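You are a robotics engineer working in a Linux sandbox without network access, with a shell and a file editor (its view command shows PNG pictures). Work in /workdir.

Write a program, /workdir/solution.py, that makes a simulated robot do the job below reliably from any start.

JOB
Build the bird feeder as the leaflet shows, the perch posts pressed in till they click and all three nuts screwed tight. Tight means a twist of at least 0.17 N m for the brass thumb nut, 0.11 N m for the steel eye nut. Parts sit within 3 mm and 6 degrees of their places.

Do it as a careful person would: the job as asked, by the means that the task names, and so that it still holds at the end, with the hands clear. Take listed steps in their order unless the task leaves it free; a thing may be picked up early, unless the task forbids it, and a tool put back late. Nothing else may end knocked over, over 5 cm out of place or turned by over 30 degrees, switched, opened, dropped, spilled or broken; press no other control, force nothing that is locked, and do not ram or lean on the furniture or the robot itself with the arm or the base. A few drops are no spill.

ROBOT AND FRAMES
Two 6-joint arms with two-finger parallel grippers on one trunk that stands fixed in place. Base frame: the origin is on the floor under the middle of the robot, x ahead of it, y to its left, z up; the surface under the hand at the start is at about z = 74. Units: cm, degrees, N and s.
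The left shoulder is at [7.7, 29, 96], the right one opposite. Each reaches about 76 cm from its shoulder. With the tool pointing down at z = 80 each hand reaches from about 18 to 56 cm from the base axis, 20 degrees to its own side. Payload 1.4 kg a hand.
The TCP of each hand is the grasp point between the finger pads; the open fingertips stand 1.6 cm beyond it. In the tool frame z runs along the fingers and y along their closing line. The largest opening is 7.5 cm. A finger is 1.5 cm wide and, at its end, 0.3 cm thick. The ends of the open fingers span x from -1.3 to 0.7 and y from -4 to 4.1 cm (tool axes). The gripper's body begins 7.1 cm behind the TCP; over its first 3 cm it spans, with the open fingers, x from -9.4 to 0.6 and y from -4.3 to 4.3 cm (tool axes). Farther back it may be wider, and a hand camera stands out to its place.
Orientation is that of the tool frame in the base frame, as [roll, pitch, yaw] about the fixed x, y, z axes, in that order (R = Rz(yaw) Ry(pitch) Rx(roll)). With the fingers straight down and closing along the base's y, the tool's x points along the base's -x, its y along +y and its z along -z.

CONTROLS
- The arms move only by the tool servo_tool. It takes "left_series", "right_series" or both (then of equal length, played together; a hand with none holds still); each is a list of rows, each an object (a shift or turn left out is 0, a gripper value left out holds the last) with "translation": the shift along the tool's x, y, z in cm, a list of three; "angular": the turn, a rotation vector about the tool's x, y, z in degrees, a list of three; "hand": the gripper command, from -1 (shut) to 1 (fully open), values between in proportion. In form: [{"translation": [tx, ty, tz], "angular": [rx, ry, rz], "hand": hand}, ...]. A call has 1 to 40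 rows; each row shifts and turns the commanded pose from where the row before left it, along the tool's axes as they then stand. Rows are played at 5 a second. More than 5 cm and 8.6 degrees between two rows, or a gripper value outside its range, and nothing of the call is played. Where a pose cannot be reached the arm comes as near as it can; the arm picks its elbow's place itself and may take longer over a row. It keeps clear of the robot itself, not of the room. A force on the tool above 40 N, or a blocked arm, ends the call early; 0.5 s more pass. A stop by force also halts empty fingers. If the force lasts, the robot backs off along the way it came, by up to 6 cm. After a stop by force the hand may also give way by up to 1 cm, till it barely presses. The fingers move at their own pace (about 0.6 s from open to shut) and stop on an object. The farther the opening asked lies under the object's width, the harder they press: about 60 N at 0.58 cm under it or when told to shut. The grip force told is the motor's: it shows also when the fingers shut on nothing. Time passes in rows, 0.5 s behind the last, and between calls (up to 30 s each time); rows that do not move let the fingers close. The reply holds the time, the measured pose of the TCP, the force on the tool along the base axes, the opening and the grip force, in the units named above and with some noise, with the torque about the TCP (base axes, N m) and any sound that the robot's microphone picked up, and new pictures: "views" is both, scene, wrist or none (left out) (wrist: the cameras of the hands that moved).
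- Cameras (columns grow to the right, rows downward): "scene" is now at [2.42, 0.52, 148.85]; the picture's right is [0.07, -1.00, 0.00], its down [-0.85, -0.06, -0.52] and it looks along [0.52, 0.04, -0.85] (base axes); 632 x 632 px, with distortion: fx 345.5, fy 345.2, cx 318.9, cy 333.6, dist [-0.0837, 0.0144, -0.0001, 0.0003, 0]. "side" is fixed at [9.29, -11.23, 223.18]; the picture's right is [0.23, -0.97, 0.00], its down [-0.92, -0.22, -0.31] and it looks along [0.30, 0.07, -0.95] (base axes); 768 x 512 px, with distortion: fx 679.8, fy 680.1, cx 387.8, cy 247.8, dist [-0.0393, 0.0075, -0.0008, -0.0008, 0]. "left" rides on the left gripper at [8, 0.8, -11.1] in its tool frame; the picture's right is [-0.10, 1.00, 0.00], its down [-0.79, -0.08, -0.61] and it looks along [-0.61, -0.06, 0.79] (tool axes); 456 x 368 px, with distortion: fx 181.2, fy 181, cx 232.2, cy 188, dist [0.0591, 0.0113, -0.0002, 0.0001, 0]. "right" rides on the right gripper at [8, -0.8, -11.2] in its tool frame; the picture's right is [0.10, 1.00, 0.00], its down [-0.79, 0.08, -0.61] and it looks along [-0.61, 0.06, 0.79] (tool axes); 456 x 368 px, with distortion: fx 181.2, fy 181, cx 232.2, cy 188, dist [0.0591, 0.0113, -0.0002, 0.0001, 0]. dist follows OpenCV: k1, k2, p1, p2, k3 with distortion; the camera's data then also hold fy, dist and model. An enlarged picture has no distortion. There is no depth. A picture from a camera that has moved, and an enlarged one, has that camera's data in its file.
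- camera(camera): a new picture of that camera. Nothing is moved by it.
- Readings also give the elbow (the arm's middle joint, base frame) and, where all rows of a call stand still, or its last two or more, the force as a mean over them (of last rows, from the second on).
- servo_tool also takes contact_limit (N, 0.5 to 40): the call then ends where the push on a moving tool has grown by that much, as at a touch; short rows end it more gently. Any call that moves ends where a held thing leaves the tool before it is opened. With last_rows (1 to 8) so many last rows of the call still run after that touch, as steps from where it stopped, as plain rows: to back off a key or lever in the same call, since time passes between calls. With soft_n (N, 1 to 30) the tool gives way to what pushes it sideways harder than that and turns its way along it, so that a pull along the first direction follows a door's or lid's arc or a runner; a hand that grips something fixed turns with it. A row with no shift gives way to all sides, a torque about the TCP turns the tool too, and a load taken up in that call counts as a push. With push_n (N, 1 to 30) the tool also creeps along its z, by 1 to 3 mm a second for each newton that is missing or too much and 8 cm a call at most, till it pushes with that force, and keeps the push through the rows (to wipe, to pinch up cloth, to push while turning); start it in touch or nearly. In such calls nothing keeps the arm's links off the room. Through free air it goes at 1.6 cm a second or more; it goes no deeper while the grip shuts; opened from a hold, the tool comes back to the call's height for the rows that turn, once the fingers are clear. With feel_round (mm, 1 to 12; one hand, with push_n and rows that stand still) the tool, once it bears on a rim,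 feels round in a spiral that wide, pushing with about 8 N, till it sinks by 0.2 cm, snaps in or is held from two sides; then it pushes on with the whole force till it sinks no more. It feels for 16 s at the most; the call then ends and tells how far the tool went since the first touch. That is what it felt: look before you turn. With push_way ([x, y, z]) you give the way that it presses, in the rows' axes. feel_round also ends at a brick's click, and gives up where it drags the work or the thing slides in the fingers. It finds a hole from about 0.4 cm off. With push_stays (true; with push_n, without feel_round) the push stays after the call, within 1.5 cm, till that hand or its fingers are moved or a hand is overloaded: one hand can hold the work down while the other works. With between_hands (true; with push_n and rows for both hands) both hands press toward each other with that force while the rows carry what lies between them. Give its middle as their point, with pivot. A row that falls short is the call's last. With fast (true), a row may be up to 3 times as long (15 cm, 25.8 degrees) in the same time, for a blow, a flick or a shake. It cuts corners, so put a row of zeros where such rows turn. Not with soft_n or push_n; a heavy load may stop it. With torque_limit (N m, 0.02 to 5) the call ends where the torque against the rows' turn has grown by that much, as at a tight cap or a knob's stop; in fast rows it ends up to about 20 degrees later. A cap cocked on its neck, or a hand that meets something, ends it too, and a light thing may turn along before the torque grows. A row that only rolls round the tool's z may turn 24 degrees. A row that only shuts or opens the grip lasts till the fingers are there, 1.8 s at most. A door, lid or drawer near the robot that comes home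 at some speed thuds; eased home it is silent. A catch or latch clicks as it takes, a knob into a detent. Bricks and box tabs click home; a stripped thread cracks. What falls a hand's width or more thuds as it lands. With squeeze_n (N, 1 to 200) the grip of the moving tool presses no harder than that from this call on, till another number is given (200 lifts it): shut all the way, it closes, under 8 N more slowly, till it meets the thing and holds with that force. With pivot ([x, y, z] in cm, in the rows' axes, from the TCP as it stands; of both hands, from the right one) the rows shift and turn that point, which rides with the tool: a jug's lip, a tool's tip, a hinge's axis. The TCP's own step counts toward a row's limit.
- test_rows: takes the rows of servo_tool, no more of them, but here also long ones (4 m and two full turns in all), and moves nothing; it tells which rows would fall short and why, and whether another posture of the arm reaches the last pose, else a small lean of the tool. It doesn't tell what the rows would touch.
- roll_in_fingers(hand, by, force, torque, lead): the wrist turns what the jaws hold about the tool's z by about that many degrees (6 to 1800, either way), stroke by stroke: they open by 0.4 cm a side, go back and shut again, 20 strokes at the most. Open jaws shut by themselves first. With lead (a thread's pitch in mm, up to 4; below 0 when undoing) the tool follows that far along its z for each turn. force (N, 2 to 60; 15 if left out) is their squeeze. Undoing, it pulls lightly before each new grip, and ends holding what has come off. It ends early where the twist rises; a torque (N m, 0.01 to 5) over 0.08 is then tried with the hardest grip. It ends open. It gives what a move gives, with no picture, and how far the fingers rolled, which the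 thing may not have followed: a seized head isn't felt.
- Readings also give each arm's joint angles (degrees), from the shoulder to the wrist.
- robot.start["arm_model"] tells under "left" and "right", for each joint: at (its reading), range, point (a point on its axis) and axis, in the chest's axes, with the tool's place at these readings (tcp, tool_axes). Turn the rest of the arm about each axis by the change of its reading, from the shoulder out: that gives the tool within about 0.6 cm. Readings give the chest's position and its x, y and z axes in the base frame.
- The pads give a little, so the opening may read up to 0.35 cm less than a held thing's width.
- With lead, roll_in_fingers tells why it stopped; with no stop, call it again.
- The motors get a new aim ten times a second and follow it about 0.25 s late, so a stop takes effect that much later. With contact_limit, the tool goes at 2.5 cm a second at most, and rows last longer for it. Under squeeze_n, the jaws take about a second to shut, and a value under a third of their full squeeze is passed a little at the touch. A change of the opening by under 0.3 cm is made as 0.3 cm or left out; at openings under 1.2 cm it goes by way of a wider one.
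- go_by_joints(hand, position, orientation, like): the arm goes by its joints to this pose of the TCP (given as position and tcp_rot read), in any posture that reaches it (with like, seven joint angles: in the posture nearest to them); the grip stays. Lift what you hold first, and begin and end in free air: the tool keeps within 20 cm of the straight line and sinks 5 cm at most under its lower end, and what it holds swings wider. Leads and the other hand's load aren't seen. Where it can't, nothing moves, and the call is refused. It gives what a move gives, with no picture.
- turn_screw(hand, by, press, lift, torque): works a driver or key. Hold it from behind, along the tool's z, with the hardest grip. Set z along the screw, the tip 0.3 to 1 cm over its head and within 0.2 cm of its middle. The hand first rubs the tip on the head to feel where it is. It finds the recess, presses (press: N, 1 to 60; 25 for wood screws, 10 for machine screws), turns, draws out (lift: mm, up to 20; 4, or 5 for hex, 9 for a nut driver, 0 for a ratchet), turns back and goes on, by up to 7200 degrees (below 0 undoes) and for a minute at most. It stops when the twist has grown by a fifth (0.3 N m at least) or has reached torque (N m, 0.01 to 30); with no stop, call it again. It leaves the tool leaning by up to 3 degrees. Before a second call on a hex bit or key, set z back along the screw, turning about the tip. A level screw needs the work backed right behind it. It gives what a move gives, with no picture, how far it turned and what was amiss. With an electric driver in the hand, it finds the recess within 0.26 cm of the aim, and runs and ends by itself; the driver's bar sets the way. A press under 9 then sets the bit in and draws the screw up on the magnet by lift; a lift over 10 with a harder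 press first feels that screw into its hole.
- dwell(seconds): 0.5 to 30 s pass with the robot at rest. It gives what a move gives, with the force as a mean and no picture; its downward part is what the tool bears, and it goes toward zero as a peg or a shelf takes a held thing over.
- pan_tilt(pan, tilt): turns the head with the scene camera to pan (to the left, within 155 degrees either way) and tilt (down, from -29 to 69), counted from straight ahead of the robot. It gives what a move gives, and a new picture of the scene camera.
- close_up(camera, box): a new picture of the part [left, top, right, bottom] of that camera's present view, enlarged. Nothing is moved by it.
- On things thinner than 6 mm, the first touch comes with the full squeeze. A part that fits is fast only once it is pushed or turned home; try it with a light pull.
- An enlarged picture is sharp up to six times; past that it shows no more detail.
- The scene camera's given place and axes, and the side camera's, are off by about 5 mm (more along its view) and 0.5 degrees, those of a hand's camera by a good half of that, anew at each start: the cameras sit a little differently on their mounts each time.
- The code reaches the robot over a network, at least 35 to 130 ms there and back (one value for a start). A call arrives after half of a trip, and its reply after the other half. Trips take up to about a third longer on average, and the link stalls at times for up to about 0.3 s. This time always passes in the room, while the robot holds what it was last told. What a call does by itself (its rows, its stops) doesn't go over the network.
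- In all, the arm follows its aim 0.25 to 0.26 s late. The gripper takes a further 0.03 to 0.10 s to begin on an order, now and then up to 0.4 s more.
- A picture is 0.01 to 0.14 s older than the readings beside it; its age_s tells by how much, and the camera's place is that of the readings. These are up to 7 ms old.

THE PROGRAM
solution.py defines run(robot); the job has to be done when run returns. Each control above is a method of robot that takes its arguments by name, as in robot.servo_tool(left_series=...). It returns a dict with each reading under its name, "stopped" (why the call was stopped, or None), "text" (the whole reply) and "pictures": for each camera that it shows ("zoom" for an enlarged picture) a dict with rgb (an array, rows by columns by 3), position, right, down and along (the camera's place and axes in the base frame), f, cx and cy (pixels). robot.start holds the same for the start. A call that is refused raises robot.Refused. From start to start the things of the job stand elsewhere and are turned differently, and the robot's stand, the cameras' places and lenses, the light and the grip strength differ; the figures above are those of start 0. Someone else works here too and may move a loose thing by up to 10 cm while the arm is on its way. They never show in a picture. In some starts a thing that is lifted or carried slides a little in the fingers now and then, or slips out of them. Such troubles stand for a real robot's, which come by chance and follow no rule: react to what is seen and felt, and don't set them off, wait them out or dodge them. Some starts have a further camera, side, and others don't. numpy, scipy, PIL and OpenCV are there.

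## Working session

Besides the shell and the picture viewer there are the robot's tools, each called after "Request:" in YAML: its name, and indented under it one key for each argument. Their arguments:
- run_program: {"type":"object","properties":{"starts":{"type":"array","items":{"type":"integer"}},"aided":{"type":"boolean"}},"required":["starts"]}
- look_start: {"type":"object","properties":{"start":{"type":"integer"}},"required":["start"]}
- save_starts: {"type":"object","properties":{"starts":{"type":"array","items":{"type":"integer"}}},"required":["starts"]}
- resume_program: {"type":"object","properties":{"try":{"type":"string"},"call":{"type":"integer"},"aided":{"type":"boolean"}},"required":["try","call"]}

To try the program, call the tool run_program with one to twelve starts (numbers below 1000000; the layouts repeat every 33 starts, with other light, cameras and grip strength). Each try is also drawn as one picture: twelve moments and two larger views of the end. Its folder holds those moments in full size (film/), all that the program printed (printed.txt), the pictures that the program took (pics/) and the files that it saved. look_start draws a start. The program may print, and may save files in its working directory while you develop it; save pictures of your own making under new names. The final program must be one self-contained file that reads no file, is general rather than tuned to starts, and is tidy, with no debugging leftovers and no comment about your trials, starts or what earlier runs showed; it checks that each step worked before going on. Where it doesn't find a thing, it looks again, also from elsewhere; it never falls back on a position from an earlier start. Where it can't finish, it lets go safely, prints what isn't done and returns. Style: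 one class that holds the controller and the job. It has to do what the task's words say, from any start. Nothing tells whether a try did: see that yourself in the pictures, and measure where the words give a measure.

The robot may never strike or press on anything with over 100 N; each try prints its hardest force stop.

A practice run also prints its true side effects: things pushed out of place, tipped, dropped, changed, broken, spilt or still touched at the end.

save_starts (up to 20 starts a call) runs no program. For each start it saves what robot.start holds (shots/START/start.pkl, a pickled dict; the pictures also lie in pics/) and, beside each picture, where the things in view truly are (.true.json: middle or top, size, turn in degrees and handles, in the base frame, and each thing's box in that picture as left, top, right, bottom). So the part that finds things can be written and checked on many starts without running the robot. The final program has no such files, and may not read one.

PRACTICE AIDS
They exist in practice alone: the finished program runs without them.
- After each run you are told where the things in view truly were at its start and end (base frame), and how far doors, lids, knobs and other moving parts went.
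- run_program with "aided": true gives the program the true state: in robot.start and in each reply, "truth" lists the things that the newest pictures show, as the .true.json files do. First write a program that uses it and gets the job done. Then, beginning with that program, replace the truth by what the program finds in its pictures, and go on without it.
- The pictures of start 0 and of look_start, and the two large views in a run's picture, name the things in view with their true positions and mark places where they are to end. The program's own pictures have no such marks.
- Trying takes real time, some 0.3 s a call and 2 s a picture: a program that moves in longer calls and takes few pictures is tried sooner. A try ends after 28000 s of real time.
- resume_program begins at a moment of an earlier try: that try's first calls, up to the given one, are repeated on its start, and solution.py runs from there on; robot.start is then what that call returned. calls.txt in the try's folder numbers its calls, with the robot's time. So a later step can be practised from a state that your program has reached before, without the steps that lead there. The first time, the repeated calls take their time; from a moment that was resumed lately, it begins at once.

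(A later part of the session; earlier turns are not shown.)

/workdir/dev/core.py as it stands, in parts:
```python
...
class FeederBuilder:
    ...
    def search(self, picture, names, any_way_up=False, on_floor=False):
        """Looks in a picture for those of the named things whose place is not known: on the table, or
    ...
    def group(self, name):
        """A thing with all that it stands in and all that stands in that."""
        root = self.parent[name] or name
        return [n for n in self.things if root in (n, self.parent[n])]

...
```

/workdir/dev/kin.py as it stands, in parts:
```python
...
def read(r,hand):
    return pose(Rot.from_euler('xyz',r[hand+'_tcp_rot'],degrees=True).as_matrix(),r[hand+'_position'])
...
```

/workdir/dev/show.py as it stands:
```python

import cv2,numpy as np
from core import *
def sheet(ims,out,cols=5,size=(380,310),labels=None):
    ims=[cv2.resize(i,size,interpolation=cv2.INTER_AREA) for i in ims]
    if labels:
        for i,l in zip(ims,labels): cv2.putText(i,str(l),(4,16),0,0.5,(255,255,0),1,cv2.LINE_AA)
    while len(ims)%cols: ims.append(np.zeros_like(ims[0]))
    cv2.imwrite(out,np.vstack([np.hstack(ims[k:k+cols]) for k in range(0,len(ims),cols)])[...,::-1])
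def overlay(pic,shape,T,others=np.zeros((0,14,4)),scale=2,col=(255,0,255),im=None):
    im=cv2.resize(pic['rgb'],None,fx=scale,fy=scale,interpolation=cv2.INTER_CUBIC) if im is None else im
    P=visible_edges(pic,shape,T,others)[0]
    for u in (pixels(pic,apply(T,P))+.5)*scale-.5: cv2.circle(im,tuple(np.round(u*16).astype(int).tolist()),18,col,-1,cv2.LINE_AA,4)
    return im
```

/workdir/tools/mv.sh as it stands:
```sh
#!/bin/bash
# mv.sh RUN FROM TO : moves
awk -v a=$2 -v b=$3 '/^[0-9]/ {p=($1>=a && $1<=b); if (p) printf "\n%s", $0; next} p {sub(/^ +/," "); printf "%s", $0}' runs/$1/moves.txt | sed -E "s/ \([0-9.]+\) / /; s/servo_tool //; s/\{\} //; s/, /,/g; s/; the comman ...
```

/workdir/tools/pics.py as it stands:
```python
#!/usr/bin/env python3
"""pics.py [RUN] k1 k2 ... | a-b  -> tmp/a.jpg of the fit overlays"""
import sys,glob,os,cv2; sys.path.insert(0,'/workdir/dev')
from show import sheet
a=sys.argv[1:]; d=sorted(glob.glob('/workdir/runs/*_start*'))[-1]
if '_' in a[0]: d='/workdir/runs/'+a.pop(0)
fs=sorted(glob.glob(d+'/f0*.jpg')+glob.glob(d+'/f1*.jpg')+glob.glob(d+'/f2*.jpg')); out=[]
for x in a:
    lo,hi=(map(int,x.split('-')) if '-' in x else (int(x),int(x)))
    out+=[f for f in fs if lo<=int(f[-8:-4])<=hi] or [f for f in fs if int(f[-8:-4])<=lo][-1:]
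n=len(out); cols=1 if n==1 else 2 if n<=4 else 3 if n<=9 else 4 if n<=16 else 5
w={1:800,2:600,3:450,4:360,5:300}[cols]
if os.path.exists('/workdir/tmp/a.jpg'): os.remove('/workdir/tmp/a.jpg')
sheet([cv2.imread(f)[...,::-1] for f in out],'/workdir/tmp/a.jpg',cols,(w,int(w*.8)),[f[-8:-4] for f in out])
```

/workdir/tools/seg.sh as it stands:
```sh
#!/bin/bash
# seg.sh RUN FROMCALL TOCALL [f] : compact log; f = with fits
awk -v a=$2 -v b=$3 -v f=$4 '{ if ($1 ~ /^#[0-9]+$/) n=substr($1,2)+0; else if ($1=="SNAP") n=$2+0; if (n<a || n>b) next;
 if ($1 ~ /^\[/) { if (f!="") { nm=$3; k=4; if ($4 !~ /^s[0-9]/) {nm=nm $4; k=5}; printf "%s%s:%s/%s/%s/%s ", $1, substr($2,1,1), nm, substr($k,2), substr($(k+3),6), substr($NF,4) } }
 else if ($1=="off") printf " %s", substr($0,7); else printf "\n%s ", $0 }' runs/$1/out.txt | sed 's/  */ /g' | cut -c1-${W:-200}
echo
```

```bash
cd /workdir && python3 - <<'E'
import glob,re,numpy as np,subprocess
for d in sorted(glob.glob('runs/04[45]_start*')):
    L=re.sub(r'\n\s+',' ',open(d+'/moves.txt').read()).splitlines()
    out=open(d+'/out.txt').read()
    n=0
    for i,b in enumerate(L):
        if "'torque_limit': 0.15" in b and 'squeeze' not in L[i-1] and n<5:
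            n+=1
            F=lambda s:re.search(r' F(\[.*?\])',s).group(1)
            k=b.split()[0]; m=re.search(r'#%s \S+ swung[^\n]*\n(?:   \[[^\n]*\n)*\s+off (\[[^\]]*\])'%k,out)
            print(d[5:],k,'lowered',F(L[i-1]),'swung',F(b),re.search(r'rows\[(\d+)',b).group(1),re.search(r' w([\d.]+)',b).group(1),m and m.group(1),'PULL' if 'rows[2]' in L[i+1] else '')
E
```

```text
044_start33 1159 lowered [2.8, 0.4, 4.8] swung [0.4, 1.7, -3.6] 30 2.36 [ 0.04 -0.14  0.39] 
044_start33 1266 lowered [0.4, 0.1, 1.7] swung [-3.5, -4.4, -7.5] 20 2.39 [0.08 0.12 0.42] 
044_start33 1428 lowered [1.3, -1.8, 4.0] swung [2.9, -1.0, 5.2] 22 0.61 [ 0.08 -0.02  0.51] 
044_start38 1011 lowered [-1.1, -1.7, 4.9] swung [-2.7, -1.8, -0.1] 27 2.37 [-0.28 -0.02  0.37] PULL
044_start38 1150 lowered [1.1, 0.2, 0.1] swung [-1.8, 2.0, -1.2] 29 2.35 [ 0.01 -0.71  0.99] PULL
044_start38 1167 lowered [1.6, -1.1, 2.0] swung [0.7, -1.1, -3.2] 29 2.33 [-0.02  0.13  0.35] 
044_start38 1348 lowered [2.7, -2.1, 6.7] swung [3.0, -1.1, 4.1] 19 0.63 [-0.01  0.06  0.38] 
044_start49 905 lowered [1.9, 0.3, 4.8] swung [0.6, 0.0, -1.4] 30 2.39 [ 0.13 -0.01  0.42] 
044_start49 1030 lowered [1.4, -1.2, 5.1] swung [-2.7, 1.1, -1.3] 21 2.39 [-0.06 -0.12  0.44] 
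044_start49 1192 lowered [2.1, -2.2, 5.6] swung [1.1, -0.4, 5.5] 26 0.59 [0.12 0.01 0.52] 
044_start58 1038 lowered [-0.2, 1.2, 3.9] swung [-3.7, -1.8, -2.1] 30 2.38 [-0.11  0.06  0.36] 
044_start58 1141 lowered [2.4, 2.2, 4.2] swung [3.1, 4.4, 5.2] 17 2.36 [0.13 0.27 0.39] PULL
044_start58 1370 lowered [2.1, 0.8, 6.6] swung [1.8, 0.6, 10.2] 19 0.63 [-0.03  0.06  0.5 ] 
044_start60 1017 lowered [-1.4, -1.1, -1.2] swung [0.5, -2.2, -6.0] 22 2.38 [-0.07  0.05  0.48] 
044_start60 1156 lowered [1.1, -0.7, -0.2] swung [2.1, -1.4, -0.9] 30 2.38 [ 0.05 -0.12  0.38] 
044_start60 1289 lowered [1.8, -0.9, 4.2] swung [0.0, 0.6, 3.6] 29 0.61 [-0.1  -0.05  0.42] 
044_start61 879 lowered [0.1, 0.4, -0.3] swung [-0.5, -0.8, 2.2] 31 2.35 [ 0.05 -0.19  0.2 ] 
044_start61 983 lowered [1.8, 1.5, 4.4] swung [-0.3, -4.8, -4.2] 20 2.35 [-0.06 -0.07  0.65] PULL
044_start61 1124 lowered [1.5, 0.0, 3.6] swung [-3.9, 1.7, -2.0] 12 0.61 [ 0.05 -0.02  0.68] PULL
044_start62 944 lowered [0.8, 0.0, 3.4] swung [1.3, -1.6, 3.4] 30 2.39 [-0.3   0.48  0.65] PULL
044_start62 962 lowered [0.2, 0.4, -0.3] swung [1.0, 0.2, 0.2] 30 2.39 [ 0.07 -0.19  0.39] 
044_start62 1088 lowered [2.6, -2.1, 7.1] swung [-1.7, 0.8, 0.9] 24 2.36 [ 0.1  -0.32  0.33] PULL
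044_start62 1240 lowered [1.6, 0.0, 11.8] swung [1.3, 0.7, 4.8] 29 0.61 [ 0.18 -0.04  0.5 ] 
044_start63 871 lowered [0.3, 0.5, 0.9] swung [1.8, -0.8, -1.6] 30 2.32 [-0.09  0.19  0.28] 
044_start63 1000 lowered [1.9, -1.2, 3.2] swung [-2.5, 2.5, -2.8] 30 2.37 [-0.07  0.2   0.31] 
044_start63 1159 lowered [2.1, -0.7, 4.1] swung [-11.1, 5.8, 1.1] 13 0.62 [0.01 0.02 0.69] PULL
045_start35 936 lowered [3.4, 2.1, 3.1] swung [-1.6, -5.2, -3.3] 19 2.33 [0.09 0.03 0.4 ] 
045_start35 1092 lowered [-1.0, 1.0, -0.4] swung [1.4, 0.0, 0.0] 31 2.36 [ 0.04 -0.35  0.33] PULL
045_start35 1237 lowered [1.3, -2.0, 9.3] swung [-1.7, 2.1, 0.6] 24 0.62 [ 0.3  -0.1   0.33] PULL
045_start36 895 lowered [1.5, 2.2, 7.2] swung [1.3, -0.3, 0.1] 30 2.35 [-0.01 -0.12  0.36] 
045_start36 998 lowered [2.4, 2.1, 4.2] swung [-3.5, -4.5, -2.6] 19 2.35 [-0.14 -0.29  0.24] PULL
045_start36 1137 lowered [-1.7, 1.8, 1.5] swung [-1.1, -0.2, -1.0] 17 0.59 [0.24 0.07 0.55] 
045_start37 875 lowered [1.1, 2.2, 4.7] swung [2.9, 2.5, -0.7] 30 2.38 [-0.1  -0.02  0.46] 
045_start37 1008 lowered [-0.6, 0.4, 0.4] swung [0.4, -0.9, 0.0] 30 2.35 [-0.04  0.15  0.38] 
045_start37 1190 lowered [1.2, 0.1, 7.0] swung [1.7, -0.5, 5.2] 30 0.61 [ 0.08 -0.    0.47] 
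045_start40 884 lowered [1.4, 1.9, 2.9] swung [-0.4, 0.4, -1.1] 30 2.35 [-0.12 -0.12  0.46] 
045_start40 1009 lowered [-1.3, 0.5, 3.8] swung [-0.3, -0.5, 4.2] 29 2.38 [-0.01  0.04  0.43] 
045_start40 1150 lowered [2.1, -1.4, 4.0] swung [0.4, 0.4, 4.9] 30 0.6 [-0.01  0.1   0.43] 
045_start41 942 lowered [-1.9, -1.2, -0.7] swung [-1.8, -2.5, -5.1] 23 2.4 [0.01 0.01 0.43] 
045_start41 1082 lowered [0.9, 0.7, 3.6] swung [-3.8, 3.1, -0.5] 30 2.35 [ 0.07 -0.19  0.42] 
045_start41 1218 lowered [1.2, -1.5, 7.9] swung [-4.3, 1.4, -1.7] 18 0.6 [-0.24 -0.01  0.57] 
045_start42 1059 lowered [3.0, 2.4, 4.3] swung [2.4, 1.0, 4.4] 20 2.39 [-0.17 -0.1   0.75] PULL
045_start42 1076 lowered [0.5, 0.6, 3.8] swung [-1.8, -3.2, -2.6] 21 2.39 [0.11 0.23 0.35] PULL
045_start42 1215 lowered [1.2, 1.1, 3.4] swung [1.1, -1.4, 0.5] 30 2.36 [ 0.03 -0.08  0.47] 
045_start42 1348 lowered [1.7, -0.7, 7.0] swung [-1.5, 2.0, 1.4] 30 0.59 [-0.19 -0.02  0.46] 
045_start43 966 lowered [0.9, 1.5, 2.5] swung [-3.1, -1.5, -1.9] 30 2.35 [0.12 0.07 0.25] 
045_start43 1092 lowered [-0.7, 0.0, 0.5] swung [-0.3, 1.4, -0.2] 30 2.36 [ 0.74 -0.08  0.81] PULL
045_start43 1109 lowered [1.7, -1.6, -1.2] swung [2.2, -0.8, -0.5] 30 2.36 [ 0.59 -0.11  0.76] PULL
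045_start43 1126 lowered [0.6, 1.0, 1.3] swung [0.8, -0.5, -0.1] 30 2.36 [ 0.5  -0.25  0.55] PULL
045_start43 1141 lowered [0.6, -0.2, 5.3] swung [2.0, -1.4, 0.9] 30 2.36 [ 0.61 -0.34  0.57] PULL
045_start50 850 lowered [-0.6, 0.9, 4.2] swung [1.1, -1.7, 7.4] 30 2.38 [-0.03 -0.06  0.36] 
045_start50 958 lowered [1.7, 1.3, 3.9] swung [-1.3, -1.1, 7.1] 20 2.38 [-0.04 -0.04  0.47] 
045_start50 1018 lowered [1.3, -1.7, 5.5] swung [-8.9, 5.8, -0.4] 24 2.4 [-0.2  -0.05  0.42] 
045_start50 1171 lowered [1.1, -1.5, 6.0] swung [-0.2, -1.0, 2.1] 16 0.62 [-0.1  -0.12  0.53] 
045_start72 1081 lowered [-2.4, -0.2, 0.8] swung [2.5, 0.5, 1.0] 27 2.35 [ 0.03 -0.03  0.39] 
045_start72 1219 lowered [1.1, 0.0, 5.5] swung [0.1, 0.2, -1.5] 30 2.35 [ 0.11 -0.3   0.53] PULL
045_start72 1395 lowered [-0.2, -0.7, -0.6] swung [-0.9, 0.5, 1.2] 18 0.62 [-0.09  0.16  0.44] 
```

```bash
cd /workdir && tools/mv.sh 045_start43 1396 1443 | cut -c1-150; W=500 tools/seg.sh 045_start43 1392 1426 f | grep -v pulled; python3 tools/pics.py 045_start43 $(W=5000 tools/seg.sh 045_start43 1392 1403 f | grep -o "\[[0-9]*\]" | tr -d '[]' | sed -n '1p;$p' | paste -sd-)
```

```text
1396 1785.6 rows[1] l p[39.54,10.37,93.49] F[-0.5,-0.4,-1.1] M[-0.03,0.01,0.02] w2.33 f37.2 lag l 0.55 0.78
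1398 1786.8 rows[1] l p[39.72,10.2,93.52] F[0.3,0.0,0.2] M[0.02,0.05,0.01] w2.33 f37.1 lag l 0.50 0.45
1399 1787.6 rows[1] l p[39.61,10.25,93.49] F[-1.5,-0.1,-0.3] M[0.02,0.0,0.01] w2.33 f37.3 lag l 0.46 0.24
1400 1789.1 rows[4] l p[39.63,10.23,93.04] F[-0.4,-0.2,-0.5] M[-0.01,0.04,0.0] w2.33 f37.4 lag l 0.48 0.33
1403 1796.3 {'fast': True,'torque_limit': 0.15} rows[30] l p[39.17,10.26,92.61] F[-1.2,1.2,-1.0] M[-0.04,0.0,0.02] w2.33 f36.8 lag l 0.51 0.31
1406 1798.0 rows[2] l p[39.28,10.32,92.92] F[-1.0,0.8,0.0] M[-0.01,0.01,0.02] w2.33 f37.0 lag l 0.40 0.39
1407 1799.0 rows[2] l p[39.25,10.32,93.23] F[-2.6,1.8,-1.5] M[-0.04,-0.01,-0.02] w2.33 f37.1 lag l 0.43 0.33
1408 1800.2 rows[2] l p[39.24,10.36,93.46] F[0.3,-0.1,-1.8] M[0.01,-0.03,0.05] w2.33 f36.8 lag l 0.45 0.38
1409 1806.8 {'fast': True} rows[30] l p[39.08,10.35,93.68] F[0.8,0.0,-0.9] M[-0.01,-0.01,-0.04] w2.33 f37.4 lag l 0.49 0.54
1410 1807.6 rows[1] l p[39.36,10.35,93.64] F[-1.9,0.2,-1.4] M[0.01,-0.04,-0.01] w2.33 f36.4 lag l 0.59 1.08
1411 1808.5 rows[1] l p[39.66,10.32,93.5] F[-1.4,0.5,-0.6] M[0.0,-0.03,-0.01] w2.33 f37.5 lag l 0.45 1.11
1412 1809.3 rows[1] l p[39.59,10.28,93.51] F[-0.5,0.8,-0.6] M[-0.01,-0.02,0.01] w2.33 f37.4 lag l 0.47 0.86
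1414 1810.6 rows[1] l p[39.8,10.21,93.5] F[-2.0,1.2,-1.2] M[0.03,-0.01,0.0] w2.33 f37.1 lag l 0.38 0.83
1415 1811.4 rows[1] l p[39.54,10.13,93.44] F[1.1,-0.2,0.6] M[0.0,0.0,0.02] w2.33 f36.8 lag l 0.44 0.57
1416 1812.9 rows[4] l p[39.43,10.21,92.96] F[1.4,0.7,-0.7] M[0.03,0.01,0.02] w2.33 f36.7 lag l 0.56 0.55
1419 1820.1 {'fast': True,'torque_limit': 0.15} rows[30] l p[39.29,10.3,92.73] F[0.8,-0.7,-0.6] M[-0.04,-0.01,0.04] w2.33 f37.2 lag l 0.49 0.60
1422 1821.8 rows[2] l p[39.34,10.34,92.84] F[1.3,-1.0,0.0] M[-0.03,0.01,0.01] w2.33 f37.1 lag l 0.46 0.61
1423 1822.9 rows[2] l p[39.28,10.34,93.07] F[-0.6,0.5,-1.7] M[-0.02,-0.02,-0.04] w2.33 f37.1 lag l 0.53 0.60
1424 1823.9 rows[2] l p[39.21,10.36,93.28] F[-0.1,-0.3,-1.2] M[0.0,-0.02,0.04] w2.33 f36.5 lag l 0.61 0.60
1425 1825.0 rows[2] l p[39.34,10.39,93.67] F[-0.7,0.8,-0.9] M[-0.03,-0.01,-0.02] w2.33 f36.6 lag l 0.46 0.61
1426 1831.6 {'fast': True} rows[30] l p[39.08,10.46,93.55] F[-0.5,-1.0,-0.7] M[-0.02,-0.02,-0.01] w2.33 f37.3 lag l 0.53 0.58
1427 1832.5 rows[1] l p[39.39,10.25,93.58] F[-1.7,1.1,-1.0] M[-0.01,-0.06,0.03] w2.33 f37.1 lag l 0.54 0.75
1428 1833.3 rows[1] l p[39.51,10.24,93.6] F[-0.9,-0.1,-1.2] M[0.0,0.0,0.02] w2.33 f37.3 lag l 0.54 1.02
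1429 1834.2 rows[1] l p[39.56,10.17,93.48] F[-0.3,-0.1,-0.7] M[0.0,-0.03,-0.01] w2.33 f36.9 lag l 0.52 1.03
1430 1835.0 rows[1] l p[39.56,10.19,93.52] F[0.3,-0.7,-0.9] M[0.01,0.03,0.0] w2.33 f36.8 lag l 0.52 1.18
1432 1836.1 rows[1] l p[39.77,10.15,93.62] F[0.0,0.7,-0.6] M[-0.03,-0.02,0.02] w2.33 f37.5 lag l 0.42 0.95
1433 1837.0 rows[1] l p[39.57,10.2,93.51] F[0.0,-0.1,-0.8] M[0.05,0.04,0.01] w2.33 f37.0 lag l 0.42 0.68
1434 1838.4 rows[4] l p[39.45,10.27,92.88] F[-1.5,1.1,-1.1] M[-0.03,0.0,-0.01] w2.33 f37.0 lag l 0.55 0.61
1437 1845.7 {'fast': True,'torque_limit': 0.15} rows[30] l p[39.22,10.36,92.61] F[0.5,-0.5,-1.2] M[0.0,-0.04,0.04] w2.33 f36.9 lag l 0.49 0.78
1440 1847.5 rows[2] l p[39.29,10.31,92.79] F[1.2,-0.9,-0.5] M[-0.02,-0.01,-0.01] w2.33 f36.9 lag l 0.44 0.76
1441 1848.6 rows[2] l p[39.29,10.29,93.06] F[0.4,-0.5,-1.2] M[0.01,0.01,0.01] w2.33 f36.9 lag l 0.43 0.78
1442 1849.6 rows[2] l p[39.27,10.33,93.31] F[-0.9,0.4,-0.8] M[0.02,-0.04,-0.01] w2.33 f37.0 lag l 0.45 0.78
1443 1856.3 {'fast': True} rows[30] l p[39.11,10.4,93.46] F[-0.1,0.8,-0.8] M[-0.02,-0.04,-0.02] w2.33 f37.1 lag l 0.52 0.49


#1392 1782s swung None -117 118 [0.5, 0.3, -1.4] [-0.01, 0.02, -0.01] 2.33 [1231]l:floor/0.00/0.00/0 [1232]l:rod2/0.00/0.00/0 [1233]l:bar/0.92/0.11/1 [1234]l:thumb2/0.55/0.03/1 off [0.04 0.08 0.92][1235]s:floor/0.83/0.00/0 [1236]l:floor/0.00/0.00/0 [1237]l:rod2/0.00/0.00/0 [1238]l:bar/0.94/0.03/0 [1239]l:thumb2/0.57/0.02/0 
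#1403 1796s swung None 117 -117 [-1.2, 1.2, -1.0] [-0.04, 0.0, 0.02] 2.33 [1240]s:floor/0.82/0.00/0 [1241]l:floor/0.00/0.00/0 [1242]l:rod2/0.00/0.00/0 [1243]l:bar/0.94/0.03/0 [1244]l:thumb2/0.61/0.01/1 off [ 0.34 -0.64 0.43]
#1409 1807s swung None -117 118 [0.8, 0.0, -0.9] [-0.01, -0.01, -0.04] 2.33 [1245]l:floor/0.00/0.00/0 [1246]l:rod2/0.00/0.00/0 [1247]l:bar/0.92/0.15/1 [1248]l:thumb2/0.58/0.02/0 off [0.04 0.03 0.9 ][1249]s:floor/0.83/0.00/0 [1250]l:floor/0.00/0.00/0 [1251]l:rod2/0.00/0.00/0 [1252]l:bar/0.88/0.06/1 [1253]l:thumb2/0.56/0.01/0 
#1419 1820s swung None 117 -117 [0.8, -0.7, -0.6] [-0.04, -0.01, 0.04] 2.33 [1254]s:floor/0.82/0.01/0 [1255]l:floor/0.00/0.00/0 [1256]l:rod2/0.00/0.00/0 [1257]l:bar/0.90/0.08/0 [1258]l:thumb2/0.58/0.01/0 off [ 0.34 -0.53 0.49]
#1426 1832s swung None -117 118 [-0.5, -1.0, -0.7] [-0.02, -0.02, -0.01] 2.33 [1259]l:floor/0.00/0.00/0 [1260]l:rod2/0.00/0.00/0 [1261]l:bar/0.93/0.12/1 [1262]l:thumb2/0.56/0.02/0 off [0.07 0.08 0.94][1263]s:floor/0.83/0.00/0 [1264]l:floor/0.00/0.00/0 [1265]l:rod2/0.00/0.00/0 [1266]l:bar/0.93/0.02/0 [1267]l:thumb2/0.57/0.01/0 
```

View /workdir/tmp/a.jpg

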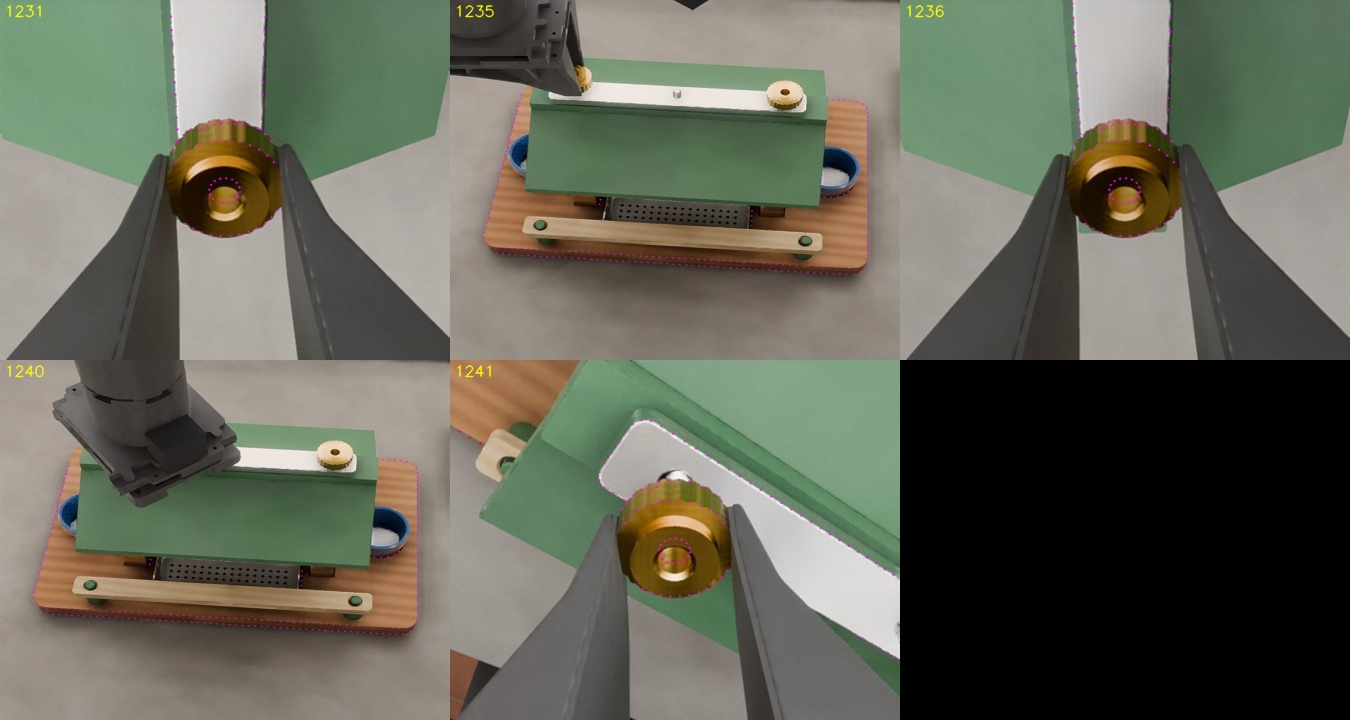

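```bash
cd /workdir && python3 - <<'E'
import glob,re,numpy as np
for d in sorted(glob.glob('runs/045_start*')):
    L=re.sub(r'\n\s+',' ',open(d+'/moves.txt').read()).splitlines()
    for h in 'lr':
        v=[(int(b.split()[0]),float(m.group(1))) for b in L for m in [re.search(r'lag %s ([\d.]+)'%h,b)] if m]
        v=np.array(v); print(d[9:],h,' '.join('%.2f'%np.median(v[(v[:,0]>=a)&(v[:,0]<a+150),1]) if ((v[:,0]>=a)&(v[:,0]<a+150)).sum()>5 else ' -- ' for a in range(0,1650,150)),'| anchors',[b.split()[0] for b in L if 'go_by_joints' in b and ('left' if h=='l' else 'right') in b])
E
sed -n 228,294p src/45_choose.py; grep -n "def rows" -A12 src/00_head.py
```

```text
start35 l 0.14 0.23 0.40 0.39 0.37 0.42 0.30 0.11 0.14  --   --  | anchors ['1041', '1174', '1189', '1326']
start35 r  --  0.16 0.18 0.13 0.15 0.11 0.18  --  0.15 0.24  --  | anchors []
start36 l  --  0.15 0.14 0.12  --  0.14 0.11 0.17  --   --   --  | anchors ['1077']
start36 r 0.12 0.24 0.38 0.46 0.43 0.49 0.39 0.16 0.19  --   --  | anchors ['969', '1093', '1230']
start37 l 0.17 0.17 0.26 0.19  --  0.18 0.28 0.30 0.26  --   --  | anchors ['777', '1083', '1276']
start37 r 0.17 0.17 0.20 0.30 0.39 0.30 0.20 0.19 0.32  --   --  | anchors ['955', '1099']
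start40 l 0.15 0.16 0.17 0.13 0.12 0.17 0.26 0.23 0.24  --   --  | anchors ['1089', '1236']
start40 r 0.15 0.18 0.20 0.17 0.22 0.22 0.15 0.10  --   --   --  | anchors ['958', '1105']
start41 l 0.13 0.21 0.20 0.29 0.22 0.30  --  0.21 0.22 0.09  --  | anchors ['1156', '1383']
start41 r 0.15 0.12 0.16 0.15 0.23 0.22 0.26 0.15  --   --   --  | anchors ['1028', '1172']
start42 l 0.14 0.20 0.21 0.15 0.20  --  0.16 0.15 0.15 0.12  --  | anchors ['96', '954', '981', '1166', '1290', '1305', '1434']
start42 r  --  0.34 0.42 0.34 0.37 0.16 0.12 0.20 0.15 0.22  --  | anchors ['749']
start43 l 0.16 0.15 0.17 0.28 0.26 0.33 0.34 0.34 0.47 0.48 0.61 | anchors []
start43 r  --  0.14 0.17 0.15 0.14 0.15 0.15 0.14 0.17 0.11  --  | anchors ['1040']
start44 l 0.14 0.14 0.12  --   --   --   --   --   --   --   --  | anchors []
start44 r 0.15 0.23 0.34  --   --   --   --   --   --   --   --  | anchors []
start50 l 0.12 0.18 0.23 0.33  --  0.28 0.15 0.20  --   --   --  | anchors ['926', '977', '1024', '1106']
start50 r 0.11 0.15 0.15 0.25 0.38 0.47 0.48 0.11 0.11  --   --  | anchors ['1122', '1264']
start71 l 0.19 0.24 0.21 0.26  --   --   --   --   --   --   --  | anchors []
start71 r 0.15 0.24 0.30 0.27 0.45 0.45 0.51  --   --   --   --  | anchors ['957']
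start72 l 0.16 0.21 0.20 0.26 0.60  --  0.40 0.51 0.39 0.32 0.29 | anchors ['1307', '1554']
start72 r 0.12 0.22 0.24 0.23 0.27 0.24 0.19 0.12 0.10 0.17 0.23 | anchors ['1167', '1323']
start78 l 0.18 0.21 0.22 0.25  --   --   --   --   --   --   --  | anchors []
start78 r  --  0.20 0.17 0.27  --   --   --   --   --   --   --  | anchors []
        yaws = range(0, self.shape(name)['headings'] if standing else 360, 20)
        if name in self.home:    # it has to be turned back later
            yaws = heading(self.home[name][:2, 0]) + np.arange(-60, 61, 20)
        for (x, y), yaw in itertools.product(self.free_spots(room, name, 14), yaws):
            T = shift(x, y, TABLE) @ turn(2, yaw) @ rest
            spare = self.room_at(room, name, T)
            if spare > 1:
                move = onward and self.best_move(name, T, onward, limit=min(extra, default=5) + 3)
                poses += list(T @ alike(name)) if standing else [T]
                far = min(np.hypot(x - 6, y - 30 * SIDE[hand]) for hand in hands)
                cost = move['cost'] if move else DEAD_END + 0.3 * max(far - 42, 0) + 0.3 * max(3 - spare, 0) + 0.3 * self.rng.random()
                extra += [cost] * (len(poses) - len(extra))
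        return self.resting_goal(poses or [shift(999, 0, TABLE) @ rest], extra or [DEAD_END])

    def resting_goal(self, poses, extra):
        return dict(fits=False, poses=np.array(poses), extra=np.array(extra), lifts=(0, 1.5, 4), plane=ground_under(poses[0]))

    def move_to(self, name, goal, limit=np.inf):
        """The best way to take a part from where it is to a goal, askew only if that helps much."""
        move = self.best_move(name, self.pose(name), goal, False, limit)
        if not move or (goal['fits'] and move['cost'] > 4):
            move = self.best_move(name, self.pose(name), goal, True, move['cost'] if move else limit) or move
        return move

    def plan(self, name):
        """The best next move for a part: into the feeder, or to a place from where that can be done."""
        fitting = self.fitting_goal(name)
        move = self.move_to(name, fitting, DEAD_END)
        if (move and move['cost'] < 5) or kind(name) == 'pane' or not self.can_take(name):
            return move
        costs = self.placing_costs(name)
        hands = [hand for hand in sorted(SIDE, key=costs.get) if costs[hand] < min(costs.values()) + 3] or list(SIDE)
        if tilt(self.pose(name)) > 20 and kind(name) != 'post':
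            hands = [OTHER[hand] for hand in hands]
            for relayed in filter(None, (self.relayed_move(name, hand) for hand in hands)):
                if relayed['cost'] < (move['cost'] if move else DEAD_END):
                    return relayed
        for goal in self.stopovers(name, fitting, hands):
            move = self.move_to(name, goal, move['cost'] - 1.5 if move else np.inf) or move
            if move:
                break
        return move

    def stopovers(self, name, fitting, hands):
        """Goals on the table from which a part may get on into the feeder, the most promising first."""
        first, *others = self.ways_to_rest(name)
        laid = self.table_goal(name, first, fitting, hands)
        if kind(name) == 'post' and (laid['extra'].min() > 6 or tilt(self.pose(name)) < 20):
            stood = self.table_goal(name, rests(name)[1], fitting, hands)
            yield stood
            laid = self.table_goal(name, first, stood, hands)
        yield laid
        for rest in others:
            yield self.table_goal(name, rest, fitting, hands)

    def ways_to_rest(self, name):
        """The poses in which a part may be put on the table: as it was laid out, else those nearest to its present attitude."""
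        first, *others = rests(name)
        return [first] + sorted(others, key=lambda T: -T[2, 2] * self.pose(name)[2, 2] - np.abs(T[2, :2] * self.pose(name)[2, :2]).sum())[:2]

    def can_take(self, name, skip=(), more=()):
        """The best hold on a part where it lies, with some things left out and some obstacles added.  The
        hand must also be able to set it down again."""
        G, widths, costs = grasps(name, [bed_of(name, self.pose(name))])
        if len(G):
            costs[np.min([gripper_gaps(hand, self.pose(name) @ G, widths, [])[1] for hand in SIDE], 0) < 0.35] = np.inf
        return self.best_hold(name, (G, widths, costs), self.obstacles(skip) + list(more), True)
123:def rows(start, way):
124-    """The servo's rows that lead through some poses."""
125-    steps = [delta(A, B) for A, B in zip([start] + list(way), way)]
126-    return [dict(translation=d[:3].tolist(), angular=(d[3:] / DEG).tolist()) for d in steps]
127-
128-
129-# ---------------------------------------------------------------- the arm
130-
131-def links(hand, q):
132-    """Frames of an arm's six links and of its tool, for one set of joint angles or many."""
133-    q, s = np.asarray(q, float), SIDE[hand]
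134-    F = [shift(6, 30 * s, 96) @ turn(2, -s * q[..., 0])]
135-    F.append(F[-1] @ shift(2, 0, 0) @ turn(1, q[..., 1]))
```

```bash
cd /workdir && cat src/27_grips.py | sed -n 1,116p; cat tmp/ld.py; ls runs/045_start44/*.pkl | grep snap | tr '\n' ' '; W=200 tools/seg.sh 045_start44 100 356 | grep -v "^SNAP\|press\|closed\|before" | head -50
```

```text
# ---------------------------------------------------------------- grips and places

def along(offsets, z, width, penalty):
    return [((u * s, 0, z), Y, width, penalty * u) for u in offsets for s in ((1, -1) if u else (1,))]


# Where each kind may be pinched: point, closing axis, width, and how much worse that is than the best.
GRIPS = dict(pan=along((0, 2, 3.5, 4.7), 1.45, 3.96, 0.1) + [((u, 0, 1.3), X, 0.15, 1.6) for u in (5.63, -5.63)]
             + [((0, v, 1.3), Y, 0.15, 2.0) for v in (1.91, -1.91)],
             wedge=along((0, 2, 3.5, 4.7), 1.35, 3.94, 0.12),
             post=[((0, 0, z), X, 1.59, 0) for z in (1.75, 2.1)] + [((0, 0, 2.03), UP, 4.05, 0.6), ((0, 0, 0.4), X, 0.99, 4), ((0, 0, 3.55), X, 0.79, 4)],
             rail=along((0, 2.5, 5), 0.6, 1.8, 0.15), cup=[((0, 0, 2.35), X, 4.82, 0)],
             roof=along((0, 2, 4.5), 5.15, 2.4, 0.5), bar=along((0, 2.5, 4.5), 0.5, 1.98, 0.15),
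             end=[((0, 0, 11.3), X, 1.79, 0)] + [((0, y, 10), X, 1.79, 0.2) for y in (2.6, -2.6)],
             pane=along((0, 2.5, 4.5), 6.8, 0.3, 0.12), thumb=[((0, 0, 0.95), X, 2.46, 0)],
             eye=[((0, 0, 3.2), Y, 0.66, 0), ((0, 0, 0.55), X, 2.0, 0), ((0, 0, 2.15), UP, 4.3, 2)]
             + [((0, 0, 2.69), turn(1, a)[:3, 0], 3.22, 1.5) for a in (0, 20, -20, 40, -40)],
             holder=along((0, 2, 4), 0.8, 3.4, 0.1), rack=[((u, 0, 1.3), X, 0.86, 0) for u in (12.03, -12.03)],
             floor=[((0, v, 1.35), Y, 2.48, 0) for v in (8.26, -8.26)] + [((u, 0, 1.35), X, 1.05, 0) for u in (14.48, -14.48)])
HOLLOW = dict(floor=0.97, rack=0.6)    # how high the bottoms of their recesses are
# For turning a nut: the fingers' opening, the height of their pinch, and the twist (N m) to end with.
WRENCH = dict(thumb=(3.3, 1.1, 0.26), eye=(4.3, 2.8, 0.19))
PITCH = 0.1

# Points of the pads (x, z) that may take the pinch, the best first, each with its cost.
PAD = np.array([(-0.1, 0.2), (-0.1, 0.5), (-0.1, 0.8), (0.2, 0.8), (-0.5, 0.8), (-0.1, 1.05), (0.2, 1.05), (-0.45, 1.05),
                (-0.1, 1.25), (0.25, 1.25), (-0.45, 1.25), (0.35, 1.38)])
PAD = np.c_[PAD, 0.8 * PAD[:, 1] + 0.5 * np.abs(PAD[:, 0] + 0.1) + 3 * np.maximum(PAD[:, 1] - 1.1, 0)]


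def fitting(poses, keep_above, rises, x=0.0, y=0.0):
    return Fitting(poses, keep_above, rises, np.unique([(x, y, 0), (-x, -y, 0)], axis=0))


# For each kind, in the leaflet's order: its places on the floor, the height on the part that fingers must stay above there,
# the heights above the place at which it meets a hole, rod or groove, and its points that meet them.
Fitting = collections.namedtuple('Fitting', 'poses keep_above rises feet')
PLACES = dict(wedge=fitting([shift(0, 0, 0.97)], 0.8, [0.73], 5.7),
              pan=fitting([shift(0, v, 0.97) for v in (4.9, -4.9)], 0.8, [0.73], 5.7),
              post=fitting([shift(u, v, 0.97) for u in (10, -10) for v in (8.2, -8.2)], 0.78, [0.73]),
              rail=fitting([shift(0, v, 3.74) for v in (8.2, -8.2)], 0, [1.28], 10),
              cup=fitting([shift(u, 0, 0.97) for u in (11.8, -11.8)], 0.8, [0.73]),
              end=fitting([turn(2, a) @ shift(-7.4, 0, 0.97) for a in (0, 180)], 1.4, [15.93, 0.73], 0, 4.4),
              pane=fitting([shift(0, v, 3.97) for v in (3.39, -3.39)], 1.4, [8.0], 6.9),
              roof=fitting([shift(0, 0, 9.77)], 4.45, [3.43], 7.4), bar=fitting([shift(0, 0, 15.27)], 0, [1.63], 7.4),
              thumb=fitting([shift(u, 0, 16.06) for u in (7.4, -7.4)], 0.3, [0.84]), eye=fitting([shift(0, 0, 16.06)], 0, [0.8]))


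def alike(name):
    """The turns that leave a thing looking the same."""
    return turn(2, np.arange(0, 360, 15 if kind(name) in ROUND else SHAPES[kind(name)]['headings']))


def grasps(name, planes, pads=PAD):
    """Tool poses in a part's frame, each as deep as some planes (normal, height) under the fingers allow;
    with their widths and costs."""
    found, planes = [], planes + [(UP, PLACES['roof'].keep_above)] * (name == 'roof')
    for point, y, width, cost in GRIPS[kind(name)]:
        z = unit(np.cross(y, Y if abs(y[1]) < 0.5 else X))
        sides = alike(name) if kind(name) in ROUND and not y[2] else turn(2, [0, 180])[:2 - bool(y[2])]
        G = shift(*point) @ sides @ frame(np.c_[np.cross(y, z), y, z], np.zeros(3))
        G = (np.concatenate([G, G @ turn(2, 180)]) if y[2] else G)[:, None] @ turn(1, np.arange(0, 360, 5))
        G = G.reshape(-1, 1, 4, 4) @ np.array([shift(-x, 0, -z) for x, z, _ in pads])
        fine = np.ones(G.shape[:2], bool)
        for normal, height in planes:
            lean = np.abs(G[..., :3, 1] @ normal)
            lowest = (carried(G.reshape(-1, 4, 4), FINGER_CORNERS * [1, 0, 1]) @ normal).min(1).reshape(fine.shape)
            lowest -= np.where(lean > 0.07, lean * (width / 2 + 0.85), 0)
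            fine &= (lowest > height + 0.13) & (G[..., :3, 2] @ normal < -0.4) & ((lean < 0.2) | ((lean > 0.45) & (name == 'wedge')))
        costs = np.where(fine, cost + pads[:, 2], np.inf)
        found += [(g[c.argmin()], width, c.min()) for g, c in zip(G, costs) if c.min() < np.inf]
    return [np.array(column) for column in zip(*found)] or [np.zeros((0, 4, 4)), np.zeros(0), np.zeros(0)]


def slanted(T, widths, pinch_height, skews, tips):
    """Tool poses turned about the vertical and tipped sideways against their grasps, which a light part
    follows as the fingers shut; with the openings that they need and their costs."""
    skew, tip = (a.ravel() for a in np.meshgrid(skews, tips))
    facing = turn(2, heading(T[:, :3, 1].T) - 90)
    facing[:, :3, 3] = carried(T, np.array([[0, 0, 1.0]]))[:, 0]
    S = facing[:, None] @ turn(2, skew) @ turn(0, tip) @ (inv(facing) @ T)[:, None]
    a, b = np.abs(skew) * DEG, np.abs(tip) * DEG
    openings = np.minimum(widths[:, None] / np.cos(a) / np.cos(b) + 2.0 * np.tan(a) + 1.1, 7.5)
    lowest = (S[..., 2, :3] @ (FINGER_CORNERS * [1, 0, 1]).T).min(-1) + S[..., 2, 3]
    rise = np.maximum(TABLE + 0.12 - lowest + np.abs(S[..., 2, 1]) * (openings / 2 + 0.3), 0) * (b > 0)
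    S[..., 2, 3] += rise
    catches = ((b == 0) | (lowest + rise < pinch_height - 0.15)) & ((a == 0) | (widths[:, None] < 4))
    return S, openings, np.where(catches, 3.5 * a + 8 * b + 12 * b ** 2 + (a + b > 0), np.inf)


def some_rows(stances, chosen):
    return dict(stances, **{key: stances[key][chosen] for key in ('poses', 'widths', 'cost', 'checked')})


def run_lengths(fine):
    """For each entry along the last axis, how many entries in a row are true from it backward, round the end."""
    return np.cumprod([np.roll(fine, k, -1) for k in range(fine.shape[-1])], 0).sum(0)


def ground_under(T, height=TABLE):
    """A level plane of the room as (normal, height) in the frame of a thing at T."""
    return T[2, :3], height - T[2, 3]


def lies_sunk(name, T):
    """Whether a small part at T lies deep in a pan or in a recess of the floor."""
    heights = apply(T, SHAPES[kind(name)]['corners'])[:, 2] - TABLE
    return kind(name) in ('post',) + NUTS and 0.5 < heights.min() < 1.35 and heights.max() < 3.2


def bed_of(name, T):
    """The level that the fingers must stay above when they take a part at T, in its frame."""
    lowest = apply(T, SHAPES[kind(name)]['corners'])[:, 2].min()
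    return ground_under(T, TABLE if lowest < TABLE + 0.5 else lowest if lies_sunk(name, T) else max(lowest, TABLE + 1.7))
import sys,pickle,time; sys.path.insert(0,'/workdir/dev')
from rig import *
class NoRobot:
    n=0;t=0
def ld(f):
    b=Dev.__new__(Dev); b.__dict__.update(pickle.load(open('/workdir/runs/'+f,'rb'))); b.robot=NoRobot(); return b
runs/045_start44/snap0043.pkl runs/045_start44/snap0069.pkl runs/045_start44/snap0097.pkl runs/045_start44/snap0123.pkl runs/045_start44/snap0134.pkl runs/045_start44/snap0169.pkl runs/045_start44/snap0216.pkl runs/045_start44/snap0235.pkl runs/045_start44/snap0288.pkl runs/045_start44/snap0303.pkl runs/045_start44/snap0356.pkl runs/045_start44/snap0369.pkl runs/045_start44/snap0382.pkl runs/045_start44/snap0394.pkl runs/045_start44/snap0408.pkl runs/045_start44/snap0418.pkl runs/045_start44/snap0428.pkl 
#107 124s in hand [-0.03 0.01 0.06 0.46 -0.1 -0.11] 
#108 124s carry pan 1 zmax 91 off [0.03 0.09 1.01 0.03 0.1 0.95] off [0.05 0.03 0.12 0.05 0.03 0.13]
#117 137s probed 0.61 [1.8, 1.3, 1.4] [-0.08, 0.02, 0.0] off [-0.12 -0.11 0.06 -0.12 -0.1 0.07] off [-0.28 -0.07 0.29 -0.29 -0.09 0.15]
#123 140s left at [True] True 
#124 140s drag floor [-5. -1. 0.] ('floor', 'left', np.float64(3.9931663252436143)) 
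#134 166s SETBACK the fingers missed floor [('centre_floor', 2816), ('ease', 2807), ('drag', 2758), ('close_on', 2256)] 
missing [] 
#148 177s drag floor [-9. -1. 0.] ('floor', 'left', np.float64(3.9507282112636144)) 
#161 199s dragged [40.32 -1.55 74.07] 85.81081180830833 [2.9, -0.9, 1.1] 
#163 201s dragged [36.33 -1.98 74.08] 85.5519764572249 [4.6, -1.6, 0.8] 
#165 202s dragged [35.04 -2.18 74.08] 85.58879124672039 [3.1, -0.8, 0.0] 
#169 206s MOVE post 2 right table cost 3.5 w1.6 tilt 0 slant 0 to [ 40.3 -41.45 74.8 ] grasp at [0. 1.05 1.65] 
#181 234s in hand [ 0.07 -0.01 0.06 0.1 0.11 0.2 ] 
#181 234s carry post 2 zmax 82 
#186 240s put [ 0.02 0.05 0.09 -0. -0. -0. ] [-0.8, 0.7, 1.9] 
#190 244s MOVE post 2 right fit cost 2.1 w1.6 tilt 40 slant 0 to [ 26.11 -11.54 75.13] grasp at [0. 0.83 2.78] 
#200 256s in hand [ 0.07 -0.01 -0.02 0.14 -0.12 0.04] 
#201 256s carry post 2 zmax 83 off [-0. 0.01 1.08] off [ 0.08 -0.01 0.12]
#210 270s probed 0.61 [-0.2, 0.3, 1.0] [0.01, 0.0, -0.02] off [-0.07 -0.12 0.18] off [-0.06 -0.08 0.1 ]
#216 272s left at [True] True 
#235 301s MOVE post 3 right table cost 3.0 w1.6 tilt 5 slant 0 to [ 35.75 -27.01 74.8 ] grasp at [0. 1.05 1.76] 
#248 329s in hand [ 0.05 -0.01 0.07 0.05 -0.48 0.17] 
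#248 329s carry post 3 zmax 80 
#254 337s put [ 0.02 -0.04 -0.05 0. -0. 0. ] [-0.1, 0.0, 1.6] 
#258 341s MOVE post 3 left fit cost 2.7 w1.6 tilt 40 slant 0 to [44.08 7.32 75. ] grasp at [0. 0.99 2.9 ] 
#270 362s in hand [-0.01 -0.01 0.03 0.18 0.6 0.06] 
#271 362s carry post 3 zmax 86 off [-0.03 -0.01 1.02] off [-0.07 0.02 0.22] off [-0.05 0.01 0.2 ]
#282 377s probed 0.53 [-0.8, 0.3, 0.9] [0.02, 0.02, 0.01] off [ 0.08 -0.04 0.17] off [ 0.08 -0.07 0.08]
#288 380s left at [True] True 
#303 396s MOVE post 1 right table cost 3.9 w1.6 tilt 0 slant 0 to [ 35.75 -27.01 74.8 ] grasp at [0. 1.05 1.85] 
#316 419s in hand [ 0.14 -0.01 0.11 0.07 -0.55 -0.01] 
#316 419s carry post 1 zmax 82 
#322 426s put [ 0.04 -0.02 -0.09 -0. 0. 0. ] [0.3, 0.2, 2.9] 
#326 430s MOVE post 1 left fit cost 3.1 w1.6 tilt 40 slant 0 to [27.72 8.66 75.1 ] grasp at [0. 0.99 2.9 ] 
#338 453s in hand [ 0.01 -0.01 -0.05 0.28 0.02 0.1 ] 
#339 453s carry post 1 zmax 88 off [0. 0. 0.99] off [-0.05 -0.04 0.15]
#350 469s probed 0.58 [-1.1, 0.9, 2.5] [0.03, -0.01, -0.01] off [ 0.1 -0.07 0.13] off [ 0.04 -0.09 0.08]
#356 472s left at [True] True 
```

```bash
cd /workdir && ls runs/045_start44/survey* runs/045_start78/survey*; python3 - <<'E'
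import cv2,glob,numpy as np
a=[cv2.imread(f) for f in (sorted(glob.glob('runs/045_start44/survey*'),key=lambda s:int(s.split('survey')[1][:-4]))[-1],sorted(glob.glob('runs/045_start78/survey*'),key=lambda s:int(s.split('survey')[1][:-4]))[-1])]
print([x.shape for x in a]); cv2.imwrite('tmp/a.jpg',np.vstack(a))
E
```

```text
runs/045_start44/survey147.jpg
runs/045_start44/survey33.jpg
runs/045_start44/survey394.jpg
runs/045_start44/survey408.jpg
runs/045_start44/survey418.jpg
runs/045_start44/survey428.jpg
runs/045_start78/survey152.jpg
runs/045_start78/survey291.jpg
runs/045_start78/survey332.jpg
runs/045_start78/survey35.jpg
runs/045_start78/survey582.jpg
runs/045_start78/survey593.jpg
runs/045_start78/survey605.jpg
runs/045_start78/survey616.jpg
[(633, 1151, 3), (627, 1139, 3)]Traceback (most recent call last):
  File "<stdin>", line 3, in <module>
    return _nx.concatenate(arrs, 0, dtype=dtype, casting=casting)
           ~~~~~~~~~~~~~~~^^^^^^^^^^^^^^^^^^^^^^^^^^^^^^^^^^^^^^^
ValueError: all the input array dimensions except for the concatenation axis must match exactly, but along dimension 1, the array at index 0 has size 1151 and the array at index 1 has size 1139
```

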